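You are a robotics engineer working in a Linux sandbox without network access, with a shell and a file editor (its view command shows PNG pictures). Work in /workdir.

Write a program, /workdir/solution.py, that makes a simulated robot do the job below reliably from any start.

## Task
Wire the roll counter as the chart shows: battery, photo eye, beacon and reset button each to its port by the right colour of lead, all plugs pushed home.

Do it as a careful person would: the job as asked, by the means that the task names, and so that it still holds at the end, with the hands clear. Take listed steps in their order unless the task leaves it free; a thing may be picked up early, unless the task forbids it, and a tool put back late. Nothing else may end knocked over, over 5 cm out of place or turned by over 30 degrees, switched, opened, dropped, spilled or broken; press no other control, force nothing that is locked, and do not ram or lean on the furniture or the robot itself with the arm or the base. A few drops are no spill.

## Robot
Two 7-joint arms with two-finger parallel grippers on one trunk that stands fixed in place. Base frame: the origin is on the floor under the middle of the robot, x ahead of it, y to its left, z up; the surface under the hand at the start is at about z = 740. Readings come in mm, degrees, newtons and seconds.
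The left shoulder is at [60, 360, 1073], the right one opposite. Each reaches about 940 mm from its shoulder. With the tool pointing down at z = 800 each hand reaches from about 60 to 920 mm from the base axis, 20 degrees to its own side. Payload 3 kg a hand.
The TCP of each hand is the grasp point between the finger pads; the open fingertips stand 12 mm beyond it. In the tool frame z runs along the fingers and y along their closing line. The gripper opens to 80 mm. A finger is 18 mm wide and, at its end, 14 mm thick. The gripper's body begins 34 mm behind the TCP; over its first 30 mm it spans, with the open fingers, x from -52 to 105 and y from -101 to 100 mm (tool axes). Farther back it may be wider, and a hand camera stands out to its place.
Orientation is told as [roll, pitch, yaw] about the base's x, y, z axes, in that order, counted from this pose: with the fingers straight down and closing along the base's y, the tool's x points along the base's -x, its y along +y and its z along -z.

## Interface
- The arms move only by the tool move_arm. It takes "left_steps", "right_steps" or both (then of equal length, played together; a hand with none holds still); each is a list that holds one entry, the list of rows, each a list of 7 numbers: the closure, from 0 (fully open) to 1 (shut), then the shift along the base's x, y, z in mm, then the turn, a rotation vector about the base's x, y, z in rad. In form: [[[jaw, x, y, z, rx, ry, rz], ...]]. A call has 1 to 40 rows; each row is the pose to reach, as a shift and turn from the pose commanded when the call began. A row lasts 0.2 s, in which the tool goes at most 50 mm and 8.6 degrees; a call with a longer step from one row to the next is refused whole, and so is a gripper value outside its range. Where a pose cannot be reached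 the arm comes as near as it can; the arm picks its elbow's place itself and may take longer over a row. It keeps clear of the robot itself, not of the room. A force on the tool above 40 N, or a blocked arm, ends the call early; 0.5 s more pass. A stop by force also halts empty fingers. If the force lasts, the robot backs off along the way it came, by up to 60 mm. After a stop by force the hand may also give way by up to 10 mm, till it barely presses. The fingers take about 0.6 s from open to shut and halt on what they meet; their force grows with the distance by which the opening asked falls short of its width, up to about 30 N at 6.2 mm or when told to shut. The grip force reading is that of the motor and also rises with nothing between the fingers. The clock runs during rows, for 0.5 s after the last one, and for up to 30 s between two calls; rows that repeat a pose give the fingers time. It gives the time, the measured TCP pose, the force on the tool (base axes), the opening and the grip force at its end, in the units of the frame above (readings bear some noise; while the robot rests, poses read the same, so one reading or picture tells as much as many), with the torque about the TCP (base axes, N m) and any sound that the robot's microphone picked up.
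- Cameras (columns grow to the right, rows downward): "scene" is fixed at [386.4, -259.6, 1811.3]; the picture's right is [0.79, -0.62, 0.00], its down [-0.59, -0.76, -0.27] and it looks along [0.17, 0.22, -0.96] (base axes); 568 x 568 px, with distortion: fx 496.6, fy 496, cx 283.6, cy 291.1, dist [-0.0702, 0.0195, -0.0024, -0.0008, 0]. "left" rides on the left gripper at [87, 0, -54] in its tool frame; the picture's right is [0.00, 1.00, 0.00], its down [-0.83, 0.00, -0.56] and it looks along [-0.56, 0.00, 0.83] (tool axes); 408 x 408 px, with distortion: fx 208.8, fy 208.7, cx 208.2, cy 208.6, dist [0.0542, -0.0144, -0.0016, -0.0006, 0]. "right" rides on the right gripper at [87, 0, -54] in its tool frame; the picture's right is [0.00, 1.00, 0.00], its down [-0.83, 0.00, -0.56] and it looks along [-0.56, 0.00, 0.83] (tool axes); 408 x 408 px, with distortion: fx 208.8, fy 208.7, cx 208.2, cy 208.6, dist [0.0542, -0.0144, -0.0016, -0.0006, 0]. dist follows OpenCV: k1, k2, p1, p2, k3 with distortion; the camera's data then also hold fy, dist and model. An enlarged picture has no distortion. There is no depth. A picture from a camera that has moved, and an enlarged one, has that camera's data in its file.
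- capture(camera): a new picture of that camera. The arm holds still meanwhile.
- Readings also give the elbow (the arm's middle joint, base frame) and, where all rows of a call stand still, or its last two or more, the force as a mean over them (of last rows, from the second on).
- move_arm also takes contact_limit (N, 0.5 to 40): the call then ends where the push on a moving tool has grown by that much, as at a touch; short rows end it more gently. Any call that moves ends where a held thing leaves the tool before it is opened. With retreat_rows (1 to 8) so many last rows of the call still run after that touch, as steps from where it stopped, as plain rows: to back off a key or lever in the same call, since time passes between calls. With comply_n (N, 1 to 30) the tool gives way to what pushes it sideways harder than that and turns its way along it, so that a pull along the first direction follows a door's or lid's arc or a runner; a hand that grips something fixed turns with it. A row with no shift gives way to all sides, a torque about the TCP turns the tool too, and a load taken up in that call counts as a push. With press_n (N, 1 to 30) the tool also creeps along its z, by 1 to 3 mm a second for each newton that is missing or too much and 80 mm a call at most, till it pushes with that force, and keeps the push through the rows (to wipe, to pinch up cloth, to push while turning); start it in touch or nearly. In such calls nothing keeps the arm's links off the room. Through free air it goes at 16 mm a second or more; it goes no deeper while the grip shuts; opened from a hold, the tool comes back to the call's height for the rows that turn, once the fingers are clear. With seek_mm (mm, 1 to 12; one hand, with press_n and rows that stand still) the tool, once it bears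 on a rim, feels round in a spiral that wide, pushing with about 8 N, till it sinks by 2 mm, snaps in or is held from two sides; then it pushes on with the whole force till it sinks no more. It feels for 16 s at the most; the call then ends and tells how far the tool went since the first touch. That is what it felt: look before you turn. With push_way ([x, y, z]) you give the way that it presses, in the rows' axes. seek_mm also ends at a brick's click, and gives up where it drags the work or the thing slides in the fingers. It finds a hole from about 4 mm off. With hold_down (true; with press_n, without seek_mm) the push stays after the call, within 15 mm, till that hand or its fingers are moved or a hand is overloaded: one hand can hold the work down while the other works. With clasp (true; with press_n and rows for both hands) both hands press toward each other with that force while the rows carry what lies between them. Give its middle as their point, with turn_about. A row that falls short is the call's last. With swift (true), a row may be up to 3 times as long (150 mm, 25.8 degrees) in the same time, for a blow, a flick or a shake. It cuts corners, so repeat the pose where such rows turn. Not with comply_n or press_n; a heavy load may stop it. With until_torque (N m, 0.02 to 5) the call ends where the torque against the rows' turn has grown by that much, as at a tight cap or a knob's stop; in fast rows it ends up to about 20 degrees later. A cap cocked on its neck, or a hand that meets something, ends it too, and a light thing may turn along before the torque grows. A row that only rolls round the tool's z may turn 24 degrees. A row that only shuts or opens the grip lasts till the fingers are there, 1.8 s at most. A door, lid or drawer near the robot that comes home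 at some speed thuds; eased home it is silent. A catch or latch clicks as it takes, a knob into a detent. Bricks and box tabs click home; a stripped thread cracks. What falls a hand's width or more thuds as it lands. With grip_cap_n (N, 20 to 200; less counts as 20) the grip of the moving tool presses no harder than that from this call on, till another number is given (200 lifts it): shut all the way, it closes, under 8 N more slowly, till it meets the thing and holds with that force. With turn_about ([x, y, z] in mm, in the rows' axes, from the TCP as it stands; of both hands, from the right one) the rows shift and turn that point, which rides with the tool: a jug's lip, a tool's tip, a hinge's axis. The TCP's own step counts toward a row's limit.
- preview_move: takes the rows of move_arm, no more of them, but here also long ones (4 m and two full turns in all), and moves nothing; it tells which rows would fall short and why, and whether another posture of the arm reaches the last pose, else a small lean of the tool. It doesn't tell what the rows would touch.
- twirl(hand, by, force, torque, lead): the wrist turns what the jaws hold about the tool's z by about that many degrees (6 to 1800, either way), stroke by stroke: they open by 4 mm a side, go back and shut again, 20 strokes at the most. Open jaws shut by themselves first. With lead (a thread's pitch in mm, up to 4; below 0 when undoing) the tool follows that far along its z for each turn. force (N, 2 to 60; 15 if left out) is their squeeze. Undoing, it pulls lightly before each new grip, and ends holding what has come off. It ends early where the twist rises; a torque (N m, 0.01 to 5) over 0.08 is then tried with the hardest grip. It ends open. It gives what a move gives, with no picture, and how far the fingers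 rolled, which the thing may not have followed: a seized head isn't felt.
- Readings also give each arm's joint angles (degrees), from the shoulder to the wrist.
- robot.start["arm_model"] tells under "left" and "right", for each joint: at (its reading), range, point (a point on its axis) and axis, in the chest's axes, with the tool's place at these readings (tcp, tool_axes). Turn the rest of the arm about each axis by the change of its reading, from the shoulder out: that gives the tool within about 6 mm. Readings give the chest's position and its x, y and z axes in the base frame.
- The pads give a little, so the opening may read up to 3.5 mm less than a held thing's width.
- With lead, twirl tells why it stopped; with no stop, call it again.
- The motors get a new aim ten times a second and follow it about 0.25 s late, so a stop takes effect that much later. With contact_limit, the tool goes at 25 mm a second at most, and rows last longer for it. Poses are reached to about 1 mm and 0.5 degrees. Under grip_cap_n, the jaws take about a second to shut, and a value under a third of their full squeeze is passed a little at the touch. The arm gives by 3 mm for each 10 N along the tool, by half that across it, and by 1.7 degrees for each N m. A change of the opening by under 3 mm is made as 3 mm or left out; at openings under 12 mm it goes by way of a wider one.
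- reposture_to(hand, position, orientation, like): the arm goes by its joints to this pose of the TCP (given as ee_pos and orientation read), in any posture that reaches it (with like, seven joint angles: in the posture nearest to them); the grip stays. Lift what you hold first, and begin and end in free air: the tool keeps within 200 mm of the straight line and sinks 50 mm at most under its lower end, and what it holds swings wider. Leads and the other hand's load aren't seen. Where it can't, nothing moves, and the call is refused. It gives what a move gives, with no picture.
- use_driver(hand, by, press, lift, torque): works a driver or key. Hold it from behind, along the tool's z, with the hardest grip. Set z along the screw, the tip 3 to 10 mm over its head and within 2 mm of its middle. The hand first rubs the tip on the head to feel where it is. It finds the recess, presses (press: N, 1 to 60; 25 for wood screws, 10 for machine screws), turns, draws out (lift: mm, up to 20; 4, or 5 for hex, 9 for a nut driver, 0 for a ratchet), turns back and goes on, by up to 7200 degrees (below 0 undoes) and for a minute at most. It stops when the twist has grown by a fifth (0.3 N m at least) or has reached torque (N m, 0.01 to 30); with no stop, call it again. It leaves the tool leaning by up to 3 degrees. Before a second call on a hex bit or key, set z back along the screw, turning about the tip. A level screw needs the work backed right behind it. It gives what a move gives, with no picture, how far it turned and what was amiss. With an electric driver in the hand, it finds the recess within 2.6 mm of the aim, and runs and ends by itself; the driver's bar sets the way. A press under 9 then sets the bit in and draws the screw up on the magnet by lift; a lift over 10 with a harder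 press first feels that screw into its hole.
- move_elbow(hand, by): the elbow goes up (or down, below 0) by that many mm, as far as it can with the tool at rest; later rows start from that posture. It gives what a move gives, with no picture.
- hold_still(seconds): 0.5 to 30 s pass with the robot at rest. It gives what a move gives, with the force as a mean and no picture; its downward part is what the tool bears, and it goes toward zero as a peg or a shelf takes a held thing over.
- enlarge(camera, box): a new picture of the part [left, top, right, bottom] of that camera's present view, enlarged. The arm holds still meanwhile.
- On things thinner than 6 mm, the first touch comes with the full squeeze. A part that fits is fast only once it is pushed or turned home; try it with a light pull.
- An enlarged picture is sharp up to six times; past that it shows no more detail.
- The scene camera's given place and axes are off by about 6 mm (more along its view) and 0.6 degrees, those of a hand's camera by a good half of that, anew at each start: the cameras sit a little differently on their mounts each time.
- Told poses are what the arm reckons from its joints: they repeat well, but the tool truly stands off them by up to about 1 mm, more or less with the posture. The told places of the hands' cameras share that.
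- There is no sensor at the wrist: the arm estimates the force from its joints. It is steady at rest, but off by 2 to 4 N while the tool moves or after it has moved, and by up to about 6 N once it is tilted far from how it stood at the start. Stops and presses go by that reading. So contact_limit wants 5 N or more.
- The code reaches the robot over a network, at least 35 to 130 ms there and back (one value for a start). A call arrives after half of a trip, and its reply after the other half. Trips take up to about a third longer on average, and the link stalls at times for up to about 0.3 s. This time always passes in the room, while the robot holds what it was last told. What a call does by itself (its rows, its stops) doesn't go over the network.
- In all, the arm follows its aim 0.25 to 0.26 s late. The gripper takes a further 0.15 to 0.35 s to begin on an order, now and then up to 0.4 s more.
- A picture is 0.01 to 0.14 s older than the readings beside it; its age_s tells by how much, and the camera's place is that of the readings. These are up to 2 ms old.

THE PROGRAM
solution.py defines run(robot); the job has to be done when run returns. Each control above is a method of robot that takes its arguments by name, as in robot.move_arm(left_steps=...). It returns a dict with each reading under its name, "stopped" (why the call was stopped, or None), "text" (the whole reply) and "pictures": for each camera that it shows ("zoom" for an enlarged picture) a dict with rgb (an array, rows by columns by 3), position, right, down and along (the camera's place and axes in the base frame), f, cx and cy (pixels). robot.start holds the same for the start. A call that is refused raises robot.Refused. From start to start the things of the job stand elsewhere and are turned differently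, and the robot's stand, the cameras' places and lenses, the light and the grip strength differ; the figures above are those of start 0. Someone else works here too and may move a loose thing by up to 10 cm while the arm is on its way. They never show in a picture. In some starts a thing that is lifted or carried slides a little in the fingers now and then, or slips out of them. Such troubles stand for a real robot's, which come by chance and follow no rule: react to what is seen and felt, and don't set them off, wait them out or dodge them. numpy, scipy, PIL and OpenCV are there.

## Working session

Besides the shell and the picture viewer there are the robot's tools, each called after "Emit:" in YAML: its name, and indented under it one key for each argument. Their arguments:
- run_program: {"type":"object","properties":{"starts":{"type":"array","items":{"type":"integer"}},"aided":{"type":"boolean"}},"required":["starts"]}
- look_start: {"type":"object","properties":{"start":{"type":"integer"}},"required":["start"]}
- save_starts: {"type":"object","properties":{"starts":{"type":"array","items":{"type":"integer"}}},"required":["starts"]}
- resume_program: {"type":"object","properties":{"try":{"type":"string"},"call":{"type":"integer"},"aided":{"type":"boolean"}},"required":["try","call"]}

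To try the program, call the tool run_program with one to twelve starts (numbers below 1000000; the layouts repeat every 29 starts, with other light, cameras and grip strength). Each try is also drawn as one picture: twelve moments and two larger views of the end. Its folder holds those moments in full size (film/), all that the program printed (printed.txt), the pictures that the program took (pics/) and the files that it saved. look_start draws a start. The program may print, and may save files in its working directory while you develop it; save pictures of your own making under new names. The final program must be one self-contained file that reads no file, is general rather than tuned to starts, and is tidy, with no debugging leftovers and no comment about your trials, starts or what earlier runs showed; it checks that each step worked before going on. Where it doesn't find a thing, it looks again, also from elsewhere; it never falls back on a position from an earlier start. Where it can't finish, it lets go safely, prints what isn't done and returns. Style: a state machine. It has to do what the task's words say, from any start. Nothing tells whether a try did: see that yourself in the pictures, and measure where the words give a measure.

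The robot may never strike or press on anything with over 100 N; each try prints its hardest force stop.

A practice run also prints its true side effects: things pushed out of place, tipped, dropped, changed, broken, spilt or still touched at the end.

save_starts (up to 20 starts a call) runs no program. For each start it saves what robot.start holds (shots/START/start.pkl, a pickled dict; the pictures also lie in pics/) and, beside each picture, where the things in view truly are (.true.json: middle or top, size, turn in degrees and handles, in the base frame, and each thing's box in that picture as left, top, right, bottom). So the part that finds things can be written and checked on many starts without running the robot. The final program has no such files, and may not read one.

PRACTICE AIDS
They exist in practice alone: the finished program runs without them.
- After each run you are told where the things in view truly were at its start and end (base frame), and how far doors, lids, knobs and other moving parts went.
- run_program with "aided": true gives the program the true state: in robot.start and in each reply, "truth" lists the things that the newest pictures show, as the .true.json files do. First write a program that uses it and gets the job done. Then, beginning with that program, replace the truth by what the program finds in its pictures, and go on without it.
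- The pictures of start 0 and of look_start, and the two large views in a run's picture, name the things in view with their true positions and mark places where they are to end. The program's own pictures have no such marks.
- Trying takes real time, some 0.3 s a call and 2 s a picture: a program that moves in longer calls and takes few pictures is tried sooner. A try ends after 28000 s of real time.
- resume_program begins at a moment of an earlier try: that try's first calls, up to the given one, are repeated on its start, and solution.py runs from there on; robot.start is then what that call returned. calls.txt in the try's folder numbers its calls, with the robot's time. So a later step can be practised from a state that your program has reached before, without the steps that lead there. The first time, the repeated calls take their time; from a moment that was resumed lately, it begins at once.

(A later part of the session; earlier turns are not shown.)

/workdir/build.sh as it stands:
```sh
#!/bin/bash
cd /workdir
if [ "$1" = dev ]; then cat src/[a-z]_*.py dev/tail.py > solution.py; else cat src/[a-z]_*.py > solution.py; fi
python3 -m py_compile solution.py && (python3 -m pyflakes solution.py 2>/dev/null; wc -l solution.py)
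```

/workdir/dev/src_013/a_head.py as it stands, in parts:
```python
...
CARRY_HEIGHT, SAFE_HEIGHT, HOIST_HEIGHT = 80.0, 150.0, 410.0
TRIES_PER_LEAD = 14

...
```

```bash
cd /workdir && cat src/g_job.py; cat dev/tail.py
```

```text
# ---------------------------------------------------------------- the job

# Stances for the left hand to look from; the right hand's are their mirror images.
SOCKET_VIEWS = ([-90, 190, 170, -5, 20], [-80, 160, 100, 25, 0], [-70, 170, 110, 20, -35])
LEAD_VIEWS = ([-110, 330, 250, 0, 0], [50, 400, 230, 5, 0], [-130, 120, 250, 0, 0], [110, 380, 200, 10, -40])
REST = [-150, 430, 280, 0, 0]
ASIDE = ([440, 380, 340, 0, -25], [480, 240, 340, 10, 0], [400, 470, 340, 10, -10])     # while the row is unknown
WIRING = [(lead, socket) for lead in LEADS for socket in (lead.device, lead.port)]


def around(point, reach):
    return point + lattice([-reach, reach], [-reach, reach], [0])


class Job:
    """The state machine: each state is a method that acts, checks, and returns the next state."""

    def __init__(self, robot):
        self.robot = robot
        self.arms = {name: Arm(robot, name) for name in SIDE}
        self.views = [View(picture) for picture in robot.start["pictures"].values()]
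        self.searches = 0
        self.rough = None                           # the row's first estimate
        self.plugged = set()                        # sockets that have been given their plug
        self.checked = set()                        # those seen to hold it since the last work
        self.firm = set()                           # those pushed home with no plug heard to pop since
        self.doubted = set()                        # those to be looked at before the work goes on
        self.given_up = set()                       # those whose plug would not go home
        self.tries = dict.fromkeys(LEADS, 0)
        self.lead = self.arm = self.socket = None   # what is being worked on
        self.shifts = 0                             # of the lead, for this socket
        self.spent = []                             # places where its lead has been held before
        self.lay = self.plug = self.grasp = None
        self.home = None                            # the hand's stance with its plug home
        self.gap = None                             # by how much a plug stands out of its socket
        self.pushes = 0                             # with the plug that is in the hand

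    def run(self):
        state = self.locate_row
        while state:
            try:
                state = state()
            except self.robot.Refused as refusal:
                print(f"A move was refused: {refusal}")
                state = {self.give_up: self.finish, self.finish: None}.get(state, self.give_up)

    # -- helpers

    @property
    def solids(self):
        return solids_with(self.plugged)

    @property
    def first_socket(self):
        """The socket that holds the lead's other plug, if one does."""
        return next(iter(self.plugged & {self.lead.device, self.lead.port}), None)

    @property
    def anchor(self):
        """Where the cord leaves that plug."""
        return self.first_socket and np.array([-BODY_LENGTH - BOOT_LENGTH, SOCKETS[self.first_socket], SOCKET_HEIGHT])

    @property
    def porch(self):
        """Where a plug is held up for a look: before its socket, and a little aside for a plain backdrop."""
        point = [-GRIP_BEHIND - self.lead.pin - 14, SOCKETS[self.socket] + 10 * self.arm.side, SOCKET_HEIGHT + 4]
        return stance_at(point, GRIP_TILT, 0)

    def travel(self, arm, goal):
        return arm.move(arm.way_to(goal, self.solids))

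    def go_to_view(self, arm, view):
        arm.opening = FULL_OPENING
        self.travel(arm, np.array(view, float) * [1, arm.side, 1, 1, arm.side])
        arm.stay(1)

    def turn_to(self, lead, socket):
        if self.arm and self.arm.name != lead.hand:
            self.go_to_view(self.arm, REST)
        if socket != self.socket:
            self.shifts, self.spent = 0, []
        self.lead, self.socket, self.arm = lead, socket, self.arms[lead.hand]

    def read_lay(self, at=None):
        return read_lay(Sight(self.arm.look(at), self.solids), self.lead)

    def look_closer(self, lay, loose):
        close = self.read_lay(np.concatenate([around(point, 75) for point in lay.cord]))
        return Lay(self.lead, close.plugs[:loose], close.cord, np.r_[close.others, lay.others])

    def best_grasp(self, plug, lay, margin=6):
        """The best way to take a plug for plugging in, unless that has failed there twice."""
        if sum(np.linalg.norm(plug.centre - place) < 20 for place in self.spent) >= 2:
            return None
        return next((grasp for grasp in plug_grasps(self.arm, plug, lay, self.solids, margin)[:3]
                     if self.arm.reaches(self.arm.way_to(grasp.stance, self.solids))), None)

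    def take(self, grasp):
        """Comes down on something, the last bit by feel, and tells whether the fingers then hold it."""
        arm = self.arm
        arm.opening = grasp.opening
        self.spent.append(grasp.stance[:3] * [1, 1, 0])
        self.checked.clear()
        if self.travel(arm, raised(grasp.stance, 20)):
            if not arm.move([grasp.stance], contact_limit=8):
                arm.move([raised(arm.stance, 1)])
            if arm.stance[2] < grasp.stance[2] + 2.5:
                arm.set_jaws(0)
                if arm.stopped:
                    arm.move([raised(arm.stance, 1)])
                    arm.set_jaws(0)
                if arm.holds(grasp.thickness):
                    return True
        self.let_go(grasp.opening)
        return False

    def take_seated(self, socket, gap=0.0):
        stance = stance_at([-GRIP_BEHIND - gap, SOCKETS[socket], SOCKET_HEIGHT + GRIP_HEIGHT - BODY_RADIUS], GRIP_TILT, 0)
        return self.take(Grasp(stance, 26, 0, 2 * BODY_RADIUS))

    def set_down(self, way, opening):
        if self.arm.move([*way[:-1], raised(way[-1], 15)], step=20):
            self.arm.move([raised(way[-1], 1.5)], contact_limit=8)
        self.let_go(opening)

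    def move_lead(self, grasp, way):
        if self.take(grasp):
            self.set_down(way, grasp.opening)

    def let_go(self, opening=26):
        if self.arm.opening < opening:
            self.arm.set_jaws(opening)
        self.arm.move([at_height(self.arm.stance, max(self.arm.stance[2], SAFE_HEIGHT))])

    def leave_seated(self):
        self.arm.set_jaws(24)
        self.arm.move([self.arm.stance + [-12, 0, 12, 0, 0]])
        self.let_go(24)

    def push_home(self, force, depth, **options):
        """Presses the plug in hand into its socket, long enough to go `depth`; tells whether it snapped in."""
        self.arm.stay(7 + int(depth / 3), press_n=force, push_way=self.arm.frame.R[:, 0].tolist(), **options)
        return self.arm.heard("snap")

    def seated_gap(self):
        """How far the plug in the socket stands out, seen from along the row; None if none is seen."""
        arm, y = self.arm, SOCKETS[self.socket]
        for aside, height in ((15, 150), (70, 190)):
            self.go_to_view(arm, [-33, max(arm.side * y + aside, aside + 45), height, 0, -90])
            view = arm.look(around(np.array([-BODY_LENGTH - 10, y, SOCKET_HEIGHT]), 45))
            gap = Sight(view, BOXES).seated_gap(self.lead, self.socket)
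            if gap is not None:
                return gap
        return None

    # -- states

    def locate_row(self):
        self.rough, patches = guess_row(self.views)
        if patches < len(LANDMARKS):
            return self.look_again
        for arm in self.arms.values():
            arm.frame = row_frame(*self.rough)
            self.go_to_view(arm, REST)
        return self.calibrate_hands

    def look_again(self):
        if self.searches == len(ASIDE):
            print("The row of boxes was not found.")
            return self.finish
        for arm in self.arms.values():
            arm.frame = row_frame(0, 0, 0)
            arm.move([np.array(ASIDE[self.searches], float) * [1, arm.side, 1, 1, arm.side]])
        self.views = [View(self.robot.capture(camera=name)["pictures"][name]) for name in ("scene", *SIDE)]
        self.searches += 1
        return self.locate_row

    def calibrate_hands(self):
        hands = []
        for arm in self.arms.values():
            views = []
            for view in SOCKET_VIEWS:
                self.go_to_view(arm, raised(np.array(view), 10 * self.searches))
                views.append(View(arm.picture()))
            self.go_to_view(arm, REST)
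            hands.append(match_sockets(views, self.rough))
            if hands[-1] is None:
                return self.look_again
        row, mounts = calibrate(hands, np.r_[self.rough, TABLE_HEIGHT])
        for arm, mount in zip(self.arms.values(), mounts):
            arm.frame, arm.mount = row_frame(*row), mount
        return self.choose_socket

    def choose_socket(self):
        if self.arm and self.arm.heard("pop"):
            self.doubted, self.firm = set(self.plugged), set()
        waiting = [(lead, socket) for lead, socket in WIRING
                   if socket not in self.plugged and self.tries[lead] < TRIES_PER_LEAD]
        for lead, socket in WIRING:
            if socket in (self.doubted if waiting else self.plugged - self.checked - self.given_up):
                self.turn_to(lead, socket)
                return self.check_plug
        if not waiting:
            return self.finish
        self.turn_to(*waiting[0])
        self.tries[self.lead] += 1
        return self.survey

    def survey(self):
        loose = 1 if self.first_socket else 2
        lays = []
        for view in LEAD_VIEWS:
            self.go_to_view(self.arm, view)
            whole = self.read_lay()
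            lays.append(whole if len(whole.cord) == 0 else self.look_closer(whole, loose))
            if len(lays[-1].plugs) == loose:
                break
        self.lay = max(lays, key=lambda lay: (len(lay.plugs), len(lay.cord)))
        self.lay.plugs.sort(key=lambda plug: -self.arm.side * plug.beside(self.lay.cord).sum())
        for self.plug in self.lay.plugs[:1 if len(self.spent) < 2 else 2]:
            self.grasp = self.best_grasp(self.plug, self.lay)
            if self.grasp:
                return self.pick
        return self.shift_lead if self.shifts < 2 else self.lay_out_afresh

    def shift_lead(self):
        self.shifts += 1
        for self.plug in self.lay.plugs:
            self.grasp = self.best_grasp(self.plug, self.lay)
            if self.grasp:
                return self.pick
            plan = plan_shift(self.arm, self.lay, self.plug, self.anchor, self.spent, self.solids)
            if plan:
                self.move_lead(*plan)
                return self.choose_socket
        return self.lay_out_afresh

    def lay_out_afresh(self):
        self.shifts = 0
        if self.first_socket:
            return self.unplug
        plan = plan_hang(self.arm, self.lay, self.solids)
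        if plan:
            self.move_lead(*plan)
        return self.choose_socket

    def unplug(self):
        socket = self.first_socket
        if self.take_seated(socket):
            self.arm.move([self.arm.stance - [self.lead.pin + 16, 0, 0, 0, 0]], step=4)
            if self.arm.holds(2 * BODY_RADIUS) and not self.arm.stopped:
                self.arm.heard("pop")
                self.plugged.remove(socket)
                self.turn_to(self.lead, self.lead.device)
                return self.carry
            self.let_go()
        self.doubted.add(socket)
        return self.choose_socket

    def pick(self):
        self.travel(self.arm, raised(self.grasp.stance, 120))
        lay = self.read_lay(around(self.plug.centre, 55))
        near = [plug for plug in lay.plugs if np.linalg.norm(plug.centre - self.plug.centre) < 13]
        grasp = near and self.best_grasp(near[0], lay, margin=3)
        if not grasp:
            self.spent += [self.plug.centre] * (2 if near else 1)
            return self.choose_socket
        return self.carry if self.take(grasp) else self.choose_socket

    def carry(self):
        arm = self.arm
        if self.first_socket:
            arrived = arm.move(carrying_way(arm.stance, self.porch, self.lead, self.solids), step=25)
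        else:
            way = hoisting_way(arm.stance, self.porch, arm.side)
            arrived = arm.move(way[:2], step=25) and arm.move(way[2:], step=25)
        self.pushes = 0
        return self.aim if arrived else self.put_down

    def aim(self):
        arm = self.arm
        arm.move([self.porch, self.porch])
        if not arm.holds(2 * BODY_RADIUS):
            self.let_go()
            return self.choose_socket
        tcp = arm.stance[:3]
        plug = held_plug(arm.look(around(tcp + [5, 0, -4], 1)), tcp, self.lead)
        if plug.pitch > 13:
            return self.put_down
        self.home = seating_stance(arm.stance, plug, self.lead, self.socket)
        return self.insert

    def insert(self):
        arm, depth = self.arm, self.lead.pin + 6
        arm.move([self.home - [depth, 0, 0, 0, 0]], step=5)
        snapped = self.push_home(24, 0, seek_mm=5) if self.pushes else self.push_home(24, depth)
        reached = self.home[0] - self.lead.pin + 3
        while reached + 1 < arm.stance[0] < self.home[0] + (-1 if snapped else 3):
            reached = arm.stance[0]
            snapped |= self.push_home(30, max(self.home[0] - reached, 0))
        if snapped or arm.stance[0] > self.home[0] - 1:
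            self.leave_seated()
            self.plugged.add(self.socket)
            (self.firm if snapped else self.doubted).add(self.socket)
            return self.choose_socket
        self.pushes += 1
        arm.move([np.r_[self.porch[0], arm.stance[1:]]], step=8)
        return self.aim if self.pushes < 3 else self.put_down

    def put_down(self):
        rest = resting_stance(self.arm, self.lay.others, self.anchor, self.solids)
        self.set_down(carrying_way(rest, self.arm.stance, self.lead, self.solids)[-2::-1] + [rest], 26)
        return self.choose_socket

    def check_plug(self):
        self.doubted.discard(self.socket)
        self.gap = self.seated_gap()
        if self.gap is None:
            self.plugged.remove(self.socket)
        elif self.gap < (3.5 if self.socket in self.firm else 0.3):
            self.checked.add(self.socket)
        elif self.tries[self.lead] < TRIES_PER_LEAD:
            return self.press_again
        else:
            self.given_up.add(self.socket)
        return self.choose_socket

    def press_again(self):
        self.tries[self.lead] += 1
        if self.take_seated(self.socket, self.gap):
            self.push_home(30, self.gap)
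            self.leave_seated()
            self.firm.add(self.socket)
        return self.check_plug

    def give_up(self):
        if self.arm and self.arm.opening == 0:
            self.put_down()
        return self.finish

    def finish(self):
        for arm in self.arms.values():
            if self.rough is not None and self.searches < len(ASIDE):
                self.go_to_view(arm, REST)
        for lead, socket in WIRING:
            if socket not in self.checked:
                print(f"Not done: the {lead.colour} lead is not home in the {socket} socket.")
        return None


def run(robot):
    Job(robot).run()


# ---- dev tail (logging only)
import pickle, time
np.set_printoptions(precision=1, suppress=True, linewidth=200)
_LOG = []
_F = open("log.txt", "w")
def _log(*a):
    print(*a, file=_F, flush=True)
class _Spy:
    def __init__(s, robot):
        s._r = robot; s.start = robot.start; s.Refused = robot.Refused; s.n = 0; s.truth = robot.start.get("truth"); s.t = 0; s.job = None; s.state = ""
    def __getattr__(s, name):
        f = getattr(s._r, name)
        def call(**kw):
            r = f(**kw); s.n += 1; s.truth = r.get("truth", s.truth); s.t = r.get("time", s.t)
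            if name == "move_arm":
                h = "left" if "left_steps" in kw else "right"
                a = s.job.arms[h]; keep = list(a.sounds); a.read(r); a.sounds = keep
                ex = [l for l in r["text"].split("\n") if "heard" in l or "went" in l or "short" in l]
                _log(f"   {s.n} t{s.t} {h[0]} {len(kw[h+'_steps'][0])}r", a.stance, "F", r[h + "_contact_force"], "w", r[h + "_width"], "g", r[h + "_grip_force"], {k: v for k, v in kw.items() if "steps" not in k and k != "push_way"} or "", r["stopped"] or "", *ex)
            elif name == "preview_move":
                if "short" in r["text"]: _log(f"   {s.n} preview", r["text"][:200])
            else: _log(f"   {s.n} {name}", kw.get("camera"))
            j = s.job
            _LOG.append(dict(n=s.n, call=name, state=s.state, truth=s.truth, lead=j.lead and j.lead.colour, socket=j.socket, plugged=set(j.plugged),
                             hand=j.arm and j.arm.name, arms={h: (a.frame.p, a.frame.R, a.mount.p, a.mount.R, a.tool.p, a.tool.R) for h, a in j.arms.items()}))
            return r
        return call
def _true_plugs(spy, job):
    out = []
    for t in spy.truth or []:
        if job.lead and t["name"] == job.lead.colour + " plug":
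            c = job.arm.frame.inverse().apply(np.array(t["centre"]) + heading(t["yaw"] + 90) * (5 - job.lead.pin / 2))
            out.append(f"({c[0]:.0f} {c[1]:.0f} {c[2]:.0f} y{wrap(t['yaw']+90):.0f} t{t['tilt']})")
    return " ".join(out)
def run(robot):
    spy = _Spy(robot); job = spy.job = Job(spy); state = job.locate_row; seq = []
    try:
        while state:
            spy.state = state.__name__
            _log(f"{spy.state} {job.lead and job.lead.colour} {job.socket} t{spy.t} truth {_true_plugs(spy, job)}")
            if spy.state in ("pick", "shift_lead", "lay_out_afresh"): _log("   seen", *[f"{p.centre[:2]} y{p.yaw:.0f}" for p in job.lay.plugs], len(job.lay.cord))
            n = len(job.plugged)
            seq.append(dict(survey="s", shift_lead="D", pick="p", carry="c", insert="i", put_down="B", unplug="U", lay_out_afresh="H", check_plug="v", press_again="P", look_again="L").get(spy.state, ""))
            state = state()
            if len(job.plugged) > n: seq.append(" ")
            if spy.t > DEV_LIMIT: _log("limit"); break
    finally:
        pickle.dump(_LOG, open("log.pkl", "wb"))
        print("".join(seq), len(job.checked), "t", spy.t)
_gap = Job.seated_gap
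def _seated(self):
    g = _gap(self); _log("   gap", self.lead.colour, self.socket, g); return g
Job.seated_gap = _seated
_take = Job.take
def _took(self, grasp):
    _log("   take", grasp.stance, f"open {grasp.opening:.0f} thick {grasp.thickness}"); return _take(self, grasp)
Job.take = _took
_held = held_plug
def held_plug(view, tcp, lead):
    p = _held(view, tcp, lead); _log(f"   held pitch {p.pitch:.1f} centre", p.centre - tcp); return p
DEV_LIMIT = 700
```

```bash
cd /workdir; ls; cat dev/lg.sh dev/st.sh dev/pv.py; ls runs* tries* 2>/dev/null | tail -20
```

```text
__pycache__
build.sh
dev
pics
runs
shots
solution.py
src
start0
view
#!/bin/bash
# lg.sh run from_call to_call
awk -v a=$2 -v b=$3 '{ if ($1 ~ /^[0-9]+$/) n=$1; if (n>=a && n<=b) print }' runs/$1/log.txt | grep -v "capture\|enlarge\|^choose" | sed "s/the commanded pose is now the measured one//; s/{'contact_limit': \([0-9]*\)}/CL\1/; s/{'press_n.*}//; s/stopped in row//; s/([a-z]* hand)//; s/approached as far as the arm can//; s/  */ /g" | cut -c1-${4:-210}
#!/bin/bash
# st.sh run [grep pattern]: state lines only
grep -v "^choose\|capture\|enlarge" runs/$1/log.txt | awk '/^[a-z]/ {keep = ($0 ~ pat)} keep && ($0 !~ /^   [0-9]+ t/ || $0 ~ /stopped|heard/)' pat="${2:-.}" | sed "s/the commanded pose is now the measured one//; s/{'contact_limit': \([0-9]*\)}/CL\1/; s/{'press_n.*}//; s/stopped in row//; s/([a-z]* hand)//; s/it sank and bears again, or is held from two sides;//; s/the [a-z]* tool went since the first touch://; s/  */ /g; s/\[ /[/g; s/truth//" | cut -c1-${3:-170}
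# pv.py run lead state [call] [max] : pictures the program took
exec(open('dev/lib.py').read())
run,lead,state=sys.argv[1:4]; call=sys.argv[4] if len(sys.argv)>4 else 'enlarge'; n=int(sys.argv[5]) if len(sys.argv)>5 else 8
lo=int(sys.argv[6]) if len(sys.argv)>6 else 0
E=[e for e in entries(run) if e['lead']==lead and e['state'] in state.split(',') and e['call']==call and e['n']>=lo][:n]
show('view/a.png',[upright(e,360) for e in E],min(len(E),4))
013_start69
013_start70
013_start75
013_start78
013_start79
013_start80
013_start81
013_start85
014_start100
014_start101
014_start103
014_start112
014_start113
014_start115
014_start116
014_start122
014_start131
014_start135
014_start145
014_start151
```

```bash
cd /workdir && dev/st.sh 014_start131 green | head -120; python3 dev/pv.py 014_start131 green survey enlarge 12
```

```text
survey green reset button t241.8  (134 -231 10 y-103 t98) (155 -254 7 y-128 t90)
shift_lead green reset button t245.2  (134 -231 10 y-103 t98) (155 -254 7 y-128 t90)
 seen [142.3 -270.6] y53 [130.5 -253.5] y66 305
 take [53. -431. 13.3 0. -19.3] open 23 thick 5.0
survey green reset button t258.4  (85 -326 10 y-108 t98) (108 -353 7 y-139 t90)
shift_lead green reset button t260.9  (85 -326 10 y-108 t98) (108 -353 7 y-139 t90)
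 seen [92.3 -367.7] y42 [80.3 -345.6] y65 314
 take [65. -397. 13.3 0. 55.3] open 23 thick 5.0
survey green reset button t274.8  (137 -339 9 y-127 t95) (146 -370 7 y-155 t88)
lay_out_afresh green reset button t277.5  (137 -339 9 y-127 t95) (146 -370 7 y-155 t88)
 seen [128. -378.7] y27 [125.1 -356.1] y50 306
 take [36.3 -474. 13.3 0. 54.9] open 23 thick 5.0
survey green reset button t296.3  (1 -432 7 y177 t90) (3 -468 7 y156 t90)
shift_lead green reset button t298.4  (1 -432 7 y177 t90) (3 -468 7 y156 t90)
 seen [-16.9 -460. ] y-24 [-20.5 -430.9] y-2 316
 take [-77.7 -432.3 13.3 0. -16.1] open 23 thick 5.0
survey green reset button t312.2  (-1 -457 7 y-178 t90) (1 -497 8 y153 t93)
shift_lead green reset button t314.3  (-1 -457 7 y-178 t90) (1 -497 8 y153 t93)
 seen [-17.7 -487.9] y-27 [-22. -457.3] y3 311
 take [-63.2 -463.5 13.3 0. -12.9] open 23 thick 5.0
survey green reset button t327.2  (-2 -488 7 y-180 t88) (-1 -525 9 y147 t94)
lay_out_afresh green reset button t329.7  (-2 -488 7 y-180 t88) (-1 -525 9 y147 t94)
 seen [-18.8 -514.4] y-34 [-22.2 -489. ] y2 328
 take [-163. -489. 13.3 0. -8.6] open 23 thick 5.0
survey green reset button t349.2  (-6 -436 7 y177 t90) (11 -428 7 y158 t90)
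shift_lead green reset button t351.4  (-6 -436 7 y177 t90) (11 -428 7 y158 t90)
 seen [-9.2 -420.7] y-22 [-26.9 -435.5] y-2 322
 take [-61. -401. 13.3 0. -14.7] open 23 thick 5.0
survey green reset button t365.0  (-7 -435 7 y179 t90) (15 -379 7 y174 t90)
pick green reset button t367.4  (-7 -435 7 y179 t90) (15 -379 7 y174 t90)
 seen [-5.8 -378.3] y-6 [-27.7 -434.5] y-1 323
 take [-14.6 -376.9 16.6 25. -5.9] open 32 thick 14.0
carry green reset button t375.6  (-7 -435 7 y179 t90) (15 -380 8 y173 t90)
aim green reset button t385.2  (-40 -386 7 y167 t90) (-38 -236 36 y179 t89)
 held pitch -0.3 centre [9. -1.2 -8.7]
insert green reset button t386.1  (-40 -386 7 y167 t90) (-38 -236 36 y179 t90)
 272 t391.8 r 19r [-23.1 -224.2 48.3 24.8 0.2] F [-23.7, 2.1, 3.2] w 12.8 g 40.9 heard: snap
survey green RESET t395.4  (-41 -387 7 y165 t90) (7 -224 40 y-180 t90)
pick green RESET t397.6  (-41 -387 7 y165 t90) (7 -224 40 y-180 t90)
 seen [-61.2 -382.4] y-15 282
 take [-69.6 -380.4 16.6 25. -14.8] open 32 thick 14.0
carry green RESET t405.9  (-41 -388 7 y165 t91) (7 -224 40 y-180 t90)
aim green RESET t410.3  (-38 -32 34 y-180 t91) (7 -224 40 y-180 t90)
 held pitch -0.0 centre [9. -1.2 -10.8]
insert green RESET t411.3  (-38 -32 33 y-180 t91) (7 -224 40 y-180 t90)
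 291 t417.0 r 19r [-23.9 -21.5 50.1 24. 0.1] F [-25.7, 0.4, 4.8] w 12.5 g 41.1 heard: snap
check_plug green reset button t448.6  (6 -21 40 y-180 t90) (7 -224 40 y-180 t90)
 gap green reset button -1.75
check_plug green RESET t451.7  (6 -21 40 y-180 t90) (7 -224 40 y-180 t90)
 gap green RESET -0.5
finish green RESET t454.9  (6 -21 40 y-180 t90) (7 -224 40 y-180 t90)
```

View /workdir/view/a.png

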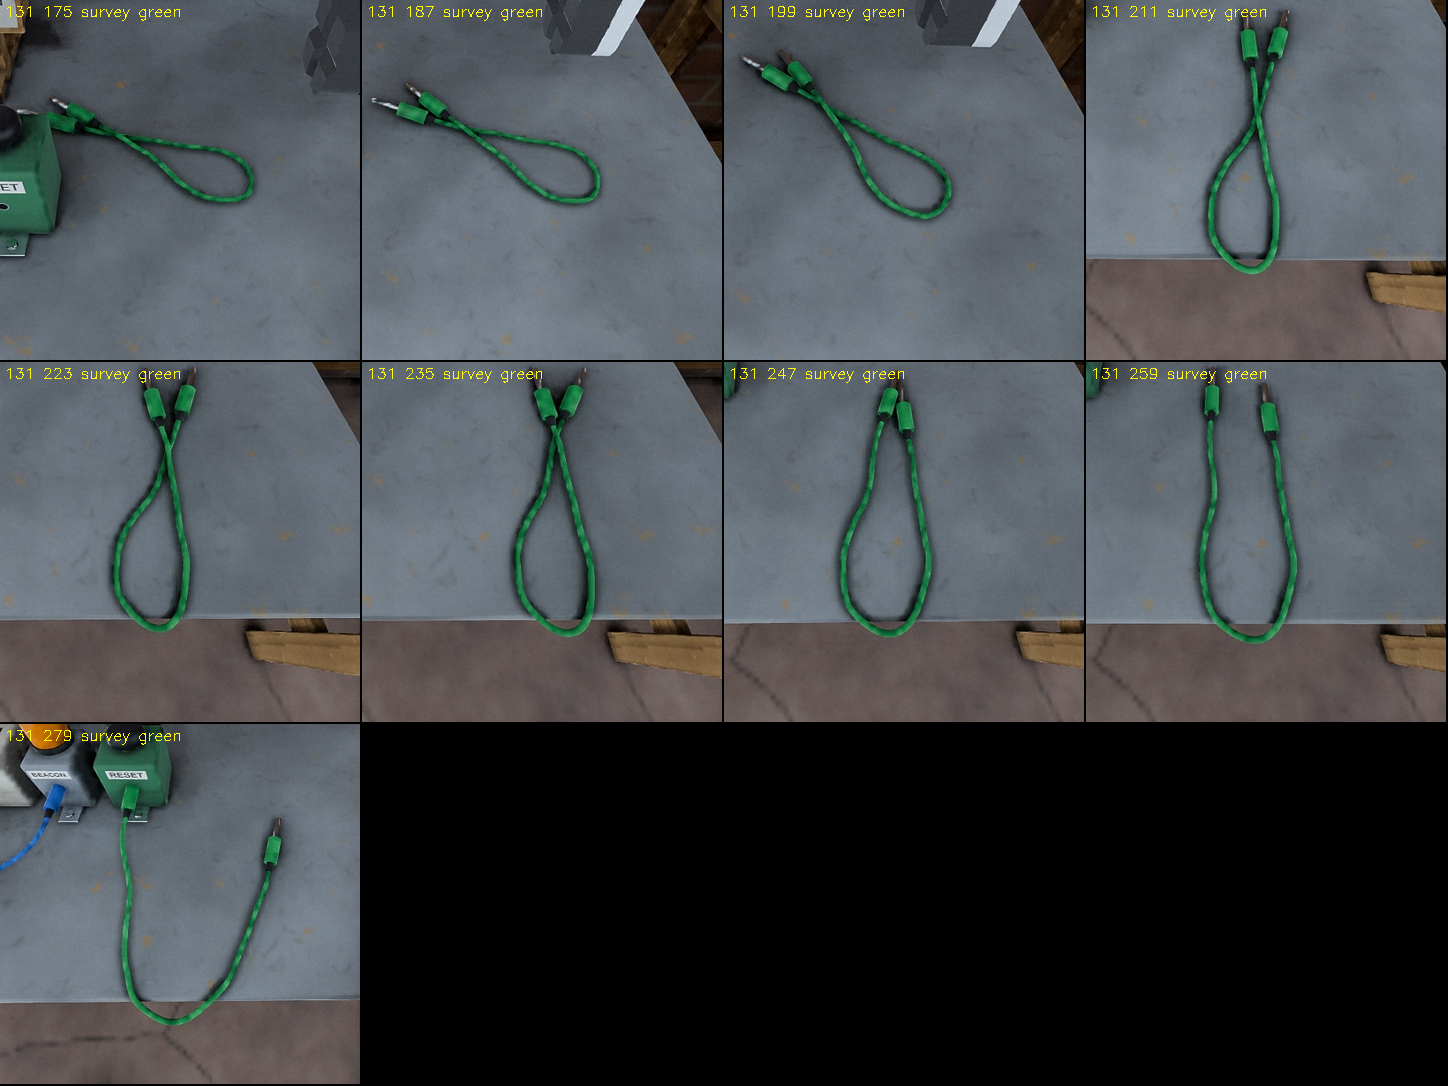

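```bash
cd /workdir && sed -i 's/^TRIES_PER_LEAD = 14/TRIES_PER_LEAD = 20/' src/a_head.py && sed -i 's/^DEV_LIMIT = 700/DEV_LIMIT = 900/' dev/tail.py && ./build.sh dev && python3 -c "
import random
random.seed(5)
for lay in (15,19,0,26,11,3,7,8,12,21,24,28):
    print(29*random.randrange(10,30000)+lay, end=', ')
"
```

```text
1355 solution.py
592224, 243039, 705164, 341008, 755925, 656389, 799943, 703374, 619887, 503983, 27864, 798862, 
```

Emit:
run_program:
  starts: [592224,243039,705164,341008,755925,656389,799943,703374,619887,503983,27864,798862]

```text
start 592224: the program ran to its end; ended at 346 s after 253 calls; force stops 0; side effects: none; picture: runs/015_start592224/film.png
truly, at the start (base frame, mm): blue lead middle [770.0, -465.0, 744.0]; blue plug middle [889.0, -449.0, 747.0], turned -93.0 degrees; blue plug middle [882.0, -491.0, 747.0], turned -91.0 degrees; red lead middle [593.0, 277.0, 743.0]; red plug middle [703.0, 242.0, 747.0], turned -119.0 degrees; red plug middle [682.0, 203.0, 747.0], turned -119.0 degrees; green lead middle [749.0, -427.0, 744.0]; green plug middle [860.0, -365.0, 747.0], turned -70.0 degrees; green plug middle [873.0, -407.0, 747.0], turned -71.0 degrees; yellow lead middle [802.0, 222.0, 743.0]; yellow plug middle [884.0, 305.0, 747.0], turned -54.0 degrees; yellow plug middle [910.0, 270.0, 747.0], turned -54.0 degrees
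truly, at the end (base frame, mm): blue lead middle [611.0, -137.0, 770.0]; blue plug middle [697.0, -243.0, 780.0], turned -90.0 degrees; blue plug middle [697.0, -32.0, 780.0], turned -90.0 degrees; red lead middle [614.0, 23.0, 761.0]; red plug middle [695.0, -77.0, 780.0], turned -90.0 degrees; red plug middle [695.0, 125.0, 780.0], turned -90.0 degrees; green lead middle [611.0, -223.0, 771.0]; green plug middle [705.0, -122.0, 780.0], turned 90.0 degrees; green plug middle [705.0, -325.0, 780.0], turned 90.0 degrees; yellow lead middle [606.0, -60.0, 771.0]; yellow plug middle [697.0, -167.0, 780.0], turned -90.0 degrees; yellow plug middle [697.0, 43.0, 780.0], turned -90.0 degrees
spci spci sDspci spci spci spci sDsDspci spci vvvvvvvv 8 t 345.8

start 243039: the program ran to its end; ended at 383 s after 264 calls; force stops 0; side effects: none; picture: runs/015_start243039/film.png
truly, at the start (base frame, mm): blue lead middle [764.0, -319.0, 743.0]; blue plug middle [866.0, -258.0, 747.0], turned -70.0 degrees; blue plug middle [880.0, -300.0, 747.0], turned -70.0 degrees; red lead middle [777.0, 318.0, 743.0]; red plug middle [893.0, 314.0, 747.0], turned -103.0 degrees; red plug middle [883.0, 271.0, 747.0], turned -103.0 degrees; green lead middle [684.0, -393.0, 744.0]; green plug middle [782.0, -314.0, 747.0], turned -56.0 degrees; green plug middle [799.0, -347.0, 747.0], turned -59.0 degrees; yellow lead middle [709.0, 454.0, 743.0]; yellow plug middle [825.0, 474.0, 747.0], turned -91.0 degrees; yellow plug middle [824.0, 430.0, 747.0], turned -91.0 degrees
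truly, at the end (base frame, mm): blue lead middle [616.0, -36.0, 770.0]; blue plug middle [697.0, -143.0, 780.0], turned -90.0 degrees; blue plug middle [697.0, 68.0, 780.0], turned -90.0 degrees; red lead middle [622.0, 119.0, 763.0]; red plug middle [695.0, 23.0, 780.0], turned -90.0 degrees; red plug middle [695.0, 225.0, 780.0], turned -90.0 degrees; green lead middle [631.0, -109.0, 773.0]; green plug middle [705.0, -22.0, 780.0], turned -89.0 degrees; green plug middle [705.0, -224.0, 780.0], turned 89.0 degrees; yellow lead middle [601.0, 53.0, 764.0]; yellow plug middle [697.0, -67.0, 780.0], turned -91.0 degrees; yellow plug middle [697.0, 143.0, 780.0], turned -90.0 degrees
spci sDspci spci spci sDspci spci sDspci sDspci vvvvvvvv 8 t 382.9

start 705164: the program ran to its end; ended at 355 s after 243 calls; force stops 0; side effects: none; picture: runs/015_start705164/film.png
truly, at the start (base frame, mm): blue lead middle [622.0, -419.0, 743.0]; blue plug middle [739.0, -404.0, 747.0], turned -94.0 degrees; blue plug middle [736.0, -448.0, 747.0], turned -94.0 degrees; red lead middle [738.0, 290.0, 744.0]; red plug middle [848.0, 299.0, 747.0], turned -85.0 degrees; red plug middle [852.0, 256.0, 747.0], turned -85.0 degrees; green lead middle [719.0, -290.0, 743.0]; green plug middle [845.0, -308.0, 747.0], turned -112.0 degrees; green plug middle [828.0, -348.0, 747.0], turned -112.0 degrees; yellow lead middle [775.0, 331.0, 743.0]; yellow plug middle [876.0, 393.0, 747.0], turned -69.0 degrees; yellow plug middle [891.0, 352.0, 747.0], turned -69.0 degrees
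truly, at the end (base frame, mm): blue lead middle [614.0, -36.0, 764.0]; blue plug middle [697.0, -143.0, 780.0], turned -90.0 degrees; red lead middle [615.0, 124.0, 761.0]; red plug middle [695.0, 23.0, 780.0], turned -90.0 degrees; red plug middle [695.0, 225.0, 780.0], turned -90.0 degrees; green lead middle [613.0, -121.0, 764.0]; green plug middle [705.0, -225.0, 780.0], turned -90.0 degrees; green plug middle [705.0, -22.0, 780.0], turned -90.0 degrees; yellow lead middle [615.0, 38.0, 764.0]; yellow plug middle [697.0, -67.0, 780.0], turned -90.0 degrees; yellow plug middle [697.0, 143.0, 780.0], turned -90.0 degrees
sDspci spci spci sDspci spci spci spci spci vvvvvvvv 8 t 355.4

start 341008: the program ran to its end; ended at 401 s after 279 calls; force stops 0; side effects: none; picture: runs/015_start341008/film.png
truly, at the start (base frame, mm): blue lead middle [603.0, -496.0, 743.0]; blue plug middle [715.0, -459.0, 747.0], turned -83.0 degrees; blue plug middle [721.0, -503.0, 747.0], turned -83.0 degrees; red lead middle [768.0, 200.0, 792.0]; red plug middle [829.0, 266.0, 747.0], turned -57.0 degrees; red plug middle [853.0, 229.0, 747.0], turned -57.0 degrees; green lead middle [559.0, -307.0, 743.0]; green plug middle [678.0, -347.0, 747.0], turned -119.0 degrees; green plug middle [657.0, -386.0, 747.0], turned -119.0 degrees; yellow lead middle [658.0, 299.0, 743.0]; yellow plug middle [748.0, 375.0, 747.0], turned -60.0 degrees; yellow plug middle [770.0, 337.0, 747.0], turned -60.0 degrees
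truly, at the end (base frame, mm): blue lead middle [609.0, -88.0, 769.0]; blue plug middle [697.0, -193.0, 780.0], turned -90.0 degrees; red lead middle [633.0, 58.0, 766.0]; red plug middle [695.0, 175.0, 780.0], turned -89.0 degrees; red plug middle [695.0, -27.0, 780.0], turned -90.0 degrees; green lead middle [606.0, -175.0, 770.0]; green plug middle [705.0, -275.0, 780.0], turned -90.0 degrees; green plug middle [705.0, -72.0, 780.0], turned -90.0 degrees; yellow lead middle [611.0, -11.0, 767.0]; yellow plug middle [697.0, -117.0, 780.0], turned -91.0 degrees; yellow plug middle [697.0, 93.0, 780.0], turned -89.0 degrees
sDsDspci sDspci spci spci spci sDspci sDspci spci vvvvvvvv 8 t 400.8

start 755925: the program ran to its end; ended at 352 s after 253 calls; force stops 0; side effects: none; picture: runs/015_start755925/film.png
truly, at the start (base frame, mm): blue lead middle [818.0, -389.0, 743.0]; blue plug middle [927.0, -343.0, 747.0], turned -78.0 degrees; blue plug middle [936.0, -386.0, 747.0], turned -78.0 degrees; red lead middle [666.0, 376.0, 743.0]; red plug middle [779.0, 399.0, 747.0], turned -89.0 degrees; red plug middle [780.0, 355.0, 747.0], turned -89.0 degrees; green lead middle [756.0, -309.0, 743.0]; green plug middle [864.0, -243.0, 747.0], turned -69.0 degrees; green plug middle [879.0, -284.0, 747.0], turned -69.0 degrees; yellow lead middle [731.0, 533.0, 743.0]; yellow plug middle [839.0, 486.0, 747.0], turned -124.0 degrees; yellow plug middle [815.0, 449.0, 747.0], turned -124.0 degrees
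truly, at the end (base frame, mm): blue lead middle [660.0, 12.0, 769.0]; blue plug middle [747.0, -93.0, 780.0], turned -90.0 degrees; blue plug middle [747.0, 118.0, 780.0], turned -90.0 degrees; red lead middle [664.0, 169.0, 764.0]; red plug middle [745.0, 73.0, 780.0], turned -90.0 degrees; red plug middle [744.0, 275.0, 779.0], turned -88.0 degrees; green lead middle [657.0, -75.0, 770.0]; green plug middle [755.0, -175.0, 780.0], turned -90.0 degrees; green plug middle [755.0, 28.0, 780.0], turned -90.0 degrees; yellow lead middle [650.0, 97.0, 768.0]; yellow plug middle [747.0, -17.0, 780.0], turned -90.0 degrees; yellow plug middle [747.0, 193.0, 780.0], turned -90.0 degrees
sDspci spci spci spci sDspci spci sDspci spci vvvvvvvv 8 t 351.7

start 656389: the program ran to its end; ended at 341 s after 243 calls; force stops 0; side effects: none; picture: runs/015_start656389/film.png
truly, at the start (base frame, mm): blue lead middle [813.0, -393.0, 744.0]; blue plug middle [905.0, -324.0, 747.0], turned -57.0 degrees; blue plug middle [929.0, -361.0, 747.0], turned -57.0 degrees; red lead middle [570.0, 351.0, 743.0]; red plug middle [686.0, 340.0, 747.0], turned -106.0 degrees; red plug middle [674.0, 298.0, 747.0], turned -106.0 degrees; green lead middle [698.0, -361.0, 743.0]; green plug middle [822.0, -336.0, 747.0], turned -89.0 degrees; green plug middle [822.0, -380.0, 747.0], turned -89.0 degrees; yellow lead middle [628.0, 443.0, 743.0]; yellow plug middle [746.0, 455.0, 747.0], turned -95.0 degrees; yellow plug middle [742.0, 412.0, 747.0], turned -95.0 degrees
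truly, at the end (base frame, mm): blue lead middle [610.0, -39.0, 770.0]; blue plug middle [697.0, -143.0, 780.0], turned -90.0 degrees; blue plug middle [697.0, 68.0, 780.0], turned -90.0 degrees; red lead middle [614.0, 120.0, 765.0]; red plug middle [695.0, 23.0, 780.0], turned -90.0 degrees; red plug middle [695.0, 225.0, 780.0], turned -90.0 degrees; green lead middle [612.0, -122.0, 766.0]; green plug middle [705.0, -225.0, 780.0], turned -90.0 degrees; green plug middle [705.0, -22.0, 780.0], turned -90.0 degrees; yellow lead middle [600.0, 47.0, 768.0]; yellow plug middle [697.0, -67.0, 780.0], turned -91.0 degrees; yellow plug middle [697.0, 143.0, 780.0], turned -90.0 degrees
spci sDspci spci spci spci sDspci spci spci vvvvvvvv 8 t 341.2

start 799943: the program ran to its end; ended at 470 s after 333 calls; force stops 0; side effects: none; picture: runs/015_start799943/film.png
truly, at the start (base frame, mm): blue lead middle [700.0, -374.0, 743.0]; blue plug middle [814.0, -406.0, 747.0], turned -117.0 degrees; blue plug middle [794.0, -446.0, 747.0], turned -117.0 degrees; red lead middle [771.0, 278.0, 743.0]; red plug middle [871.0, 283.0, 747.0], turned -74.0 degrees; red plug middle [883.0, 241.0, 747.0], turned -74.0 degrees; green lead middle [567.0, -332.0, 744.0]; green plug middle [690.0, -305.0, 747.0], turned -88.0 degrees; green plug middle [691.0, -350.0, 748.0], turned -87.0 degrees; yellow lead middle [602.0, 379.0, 743.0]; yellow plug middle [708.0, 431.0, 747.0], turned -75.0 degrees; yellow plug middle [720.0, 389.0, 747.0], turned -75.0 degrees
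truly, at the end (base frame, mm): blue lead middle [612.0, -37.0, 767.0]; blue plug middle [697.0, -143.0, 780.0], turned -90.0 degrees; blue plug middle [697.0, 68.0, 780.0], turned -90.0 degrees; red lead middle [615.0, 122.0, 761.0]; red plug middle [695.0, 23.0, 780.0], turned -90.0 degrees; red plug middle [695.0, 225.0, 780.0], turned -89.0 degrees; green lead middle [610.0, -122.0, 767.0]; green plug middle [705.0, -225.0, 780.0], turned -90.0 degrees; green plug middle [705.0, -22.0, 780.0], turned -90.0 degrees; yellow lead middle [612.0, 39.0, 766.0]; yellow plug middle [697.0, -67.0, 780.0], turned -91.0 degrees; yellow plug middle [697.0, 143.0, 780.0], turned -90.0 degrees
sDspci sDsDsHUci sDspci sDspci sDspci spci sDspci sDspci spci vvvvvvvv 8 t 470.4

start 703374: the program ran to its end; ended at 346 s after 240 calls; force stops 0; side effects: none; picture: runs/015_start703374/film.png
truly, at the start (base frame, mm): blue lead middle [703.0, -533.0, 743.0]; blue plug middle [821.0, -525.0, 747.0], turned -98.0 degrees; blue plug middle [815.0, -568.0, 747.0], turned -98.0 degrees; red lead middle [566.0, 297.0, 743.0]; red plug middle [675.0, 258.0, 747.0], turned -121.0 degrees; red plug middle [653.0, 220.0, 747.0], turned -121.0 degrees; green lead middle [691.0, -444.0, 743.0]; green plug middle [806.0, -395.0, 747.0], turned -76.0 degrees; green plug middle [817.0, -438.0, 747.0], turned -77.0 degrees; yellow lead middle [685.0, 380.0, 743.0]; yellow plug middle [803.0, 376.0, 747.0], turned -102.0 degrees; yellow plug middle [793.0, 333.0, 747.0], turned -102.0 degrees
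truly, at the end (base frame, mm): blue lead middle [612.0, -136.0, 768.0]; blue plug middle [697.0, -243.0, 780.0], turned -90.0 degrees; blue plug middle [697.0, -32.0, 780.0], turned -90.0 degrees; red lead middle [614.0, 20.0, 765.0]; red plug middle [695.0, -77.0, 780.0], turned -90.0 degrees; red plug middle [695.0, 125.0, 780.0], turned -90.0 degrees; green lead middle [606.0, -225.0, 770.0]; green plug middle [705.0, -325.0, 780.0], turned -90.0 degrees; green plug middle [705.0, -122.0, 780.0], turned -90.0 degrees; yellow lead middle [601.0, -52.0, 767.0]; yellow plug middle [697.0, -167.0, 780.0], turned -91.0 degrees; yellow plug middle [697.0, 43.0, 780.0], turned -90.0 degrees
spci spci spci spci spci sDspci sDspci spci vvvvvvvv 8 t 346.2

start 619887: the program ran to its end; ended at 363 s after 254 calls; force stops 0; side effects: none; picture: runs/015_start619887/film.png
truly, at the start (base frame, mm): blue lead middle [743.0, -487.0, 743.0]; blue plug middle [848.0, -432.0, 747.0], turned -73.0 degrees; blue plug middle [861.0, -474.0, 747.0], turned -73.0 degrees; red lead middle [545.0, 249.0, 743.0]; red plug middle [655.0, 286.0, 747.0], turned -82.0 degrees; red plug middle [661.0, 243.0, 747.0], turned -82.0 degrees; green lead middle [720.0, -327.0, 743.0]; green plug middle [843.0, -312.0, 747.0], turned -119.0 degrees; green plug middle [822.0, -350.0, 747.0], turned -119.0 degrees; yellow lead middle [804.0, 368.0, 743.0]; yellow plug middle [919.0, 340.0, 747.0], turned -114.0 degrees; yellow plug middle [901.0, 300.0, 747.0], turned -114.0 degrees
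truly, at the end (base frame, mm): blue lead middle [611.0, -87.0, 768.0]; blue plug middle [697.0, -193.0, 780.0], turned -90.0 degrees; blue plug middle [697.0, 17.0, 780.0], turned -90.0 degrees; red lead middle [614.0, 70.0, 764.0]; red plug middle [695.0, -27.0, 780.0], turned -90.0 degrees; red plug middle [695.0, 175.0, 780.0], turned -89.0 degrees; green lead middle [618.0, -178.0, 767.0]; green plug middle [705.0, -275.0, 780.0], turned -90.0 degrees; green plug middle [705.0, -73.0, 780.0], turned -90.0 degrees; yellow lead middle [600.0, -2.0, 767.0]; yellow plug middle [697.0, -117.0, 780.0], turned -91.0 degrees; yellow plug middle [697.0, 93.0, 780.0], turned -90.0 degrees
spci spci spci sDspci spci spci sDsDspci spci vvvvvvvv 8 t 363.2

start 503983: the program ran to its end; ended at 461 s after 310 calls; force stops 0; side effects: none; picture: runs/015_start503983/film.png
truly, at the start (base frame, mm): blue lead middle [796.0, -353.0, 743.0]; blue plug middle [900.0, -305.0, 747.0], turned -113.0 degrees; blue plug middle [883.0, -346.0, 747.0], turned -113.0 degrees; red lead middle [796.0, 331.0, 743.0]; red plug middle [911.0, 326.0, 747.0], turned -103.0 degrees; red plug middle [902.0, 284.0, 747.0], turned -103.0 degrees; green lead middle [616.0, -353.0, 743.0]; green plug middle [737.0, -315.0, 747.0], turned -83.0 degrees; green plug middle [742.0, -359.0, 747.0], turned -83.0 degrees; yellow lead middle [627.0, 368.0, 743.0]; yellow plug middle [714.0, 449.0, 747.0], turned -58.0 degrees; yellow plug middle [737.0, 411.0, 747.0], turned -58.0 degrees
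truly, at the end (base frame, mm): blue lead middle [618.0, -34.0, 768.0]; blue plug middle [697.0, -143.0, 780.0], turned -90.0 degrees; blue plug middle [697.0, 68.0, 780.0], turned -90.0 degrees; red lead middle [613.0, 123.0, 761.0]; red plug middle [695.0, 23.0, 780.0], turned -90.0 degrees; red plug middle [695.0, 225.0, 780.0], turned -90.0 degrees; green lead middle [609.0, -123.0, 768.0]; green plug middle [705.0, -225.0, 780.0], turned -90.0 degrees; green plug middle [705.0, -22.0, 780.0], turned -90.0 degrees; yellow lead middle [614.0, 37.0, 764.0]; yellow plug middle [697.0, -67.0, 780.0], turned -90.0 degrees; yellow plug middle [697.0, 143.0, 780.0], turned -90.0 degrees
spci sDsDsHUci sDspci spci sDspci sDspci sDspci spci spci vvvvvvvv 8 t 460.5

start 27864: the program ran to its end; ended at 372 s after 268 calls; force stops 0; side effects: none; picture: runs/015_start27864/film.png
truly, at the start (base frame, mm): blue lead middle [628.0, -430.0, 743.0]; blue plug middle [745.0, -412.0, 747.0], turned -92.0 degrees; blue plug middle [744.0, -456.0, 747.0], turned -92.0 degrees; red lead middle [771.0, 275.0, 743.0]; red plug middle [865.0, 292.0, 747.0], turned -62.0 degrees; red plug middle [886.0, 253.0, 747.0], turned -62.0 degrees; green lead middle [754.0, -288.0, 743.0]; green plug middle [881.0, -304.0, 747.0], turned -125.0 degrees; green plug middle [855.0, -340.0, 747.0], turned -125.0 degrees; yellow lead middle [701.0, 388.0, 743.0]; yellow plug middle [786.0, 471.0, 747.0], turned -56.0 degrees; yellow plug middle [810.0, 434.0, 747.0], turned -56.0 degrees
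truly, at the end (base frame, mm): blue lead middle [613.0, -37.0, 767.0]; blue plug middle [697.0, -143.0, 780.0], turned -90.0 degrees; blue plug middle [697.0, 67.0, 780.0], turned -90.0 degrees; red lead middle [616.0, 122.0, 761.0]; red plug middle [695.0, 22.0, 780.0], turned -90.0 degrees; red plug middle [695.0, 225.0, 780.0], turned -90.0 degrees; green lead middle [614.0, -118.0, 765.0]; green plug middle [705.0, -225.0, 780.0], turned -90.0 degrees; green plug middle [705.0, -22.0, 780.0], turned -90.0 degrees; yellow lead middle [611.0, 39.0, 766.0]; yellow plug middle [697.0, -67.0, 780.0], turned -90.0 degrees; yellow plug middle [697.0, 143.0, 780.0], turned -89.0 degrees
sDsDspci sDspci spci spci spci spci sDspci spci vvvvvvvv 8 t 372.2

start 798862: the program ran to its end; ended at 372 s after 258 calls; force stops 0; side effects: none; picture: runs/015_start798862/film.png
truly, at the start (base frame, mm): blue lead middle [622.0, -494.0, 743.0]; blue plug middle [739.0, -476.0, 747.0], turned -92.0 degrees; blue plug middle [737.0, -520.0, 747.0], turned -92.0 degrees; red lead middle [572.0, 238.0, 743.0]; red plug middle [673.0, 295.0, 747.0], turned -71.0 degrees; red plug middle [687.0, 253.0, 747.0], turned -71.0 degrees; green lead middle [806.0, -314.0, 743.0]; green plug middle [925.0, -284.0, 747.0], turned -116.0 degrees; green plug middle [905.0, -324.0, 747.0], turned -116.0 degrees; yellow lead middle [623.0, 452.0, 743.0]; yellow plug middle [733.0, 410.0, 747.0], turned -121.0 degrees; yellow plug middle [710.0, 373.0, 747.0], turned -121.0 degrees
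truly, at the end (base frame, mm): blue lead middle [610.0, -87.0, 769.0]; blue plug middle [697.0, -193.0, 780.0], turned -90.0 degrees; blue plug middle [697.0, 18.0, 780.0], turned -90.0 degrees; red lead middle [614.0, 70.0, 765.0]; red plug middle [695.0, -27.0, 780.0], turned -90.0 degrees; red plug middle [695.0, 175.0, 780.0], turned -89.0 degrees; green lead middle [615.0, -167.0, 765.0]; green plug middle [705.0, -275.0, 780.0], turned -90.0 degrees; green plug middle [705.0, -72.0, 780.0], turned -90.0 degrees; yellow lead middle [600.0, -2.0, 768.0]; yellow plug middle [697.0, -117.0, 780.0], turned -90.0 degrees; yellow plug middle [697.0, 93.0, 780.0], turned -90.0 degrees
spci sDspcii spci sDspci spci spci sDspci spci vvvvvvvv 8 t 372.3
```

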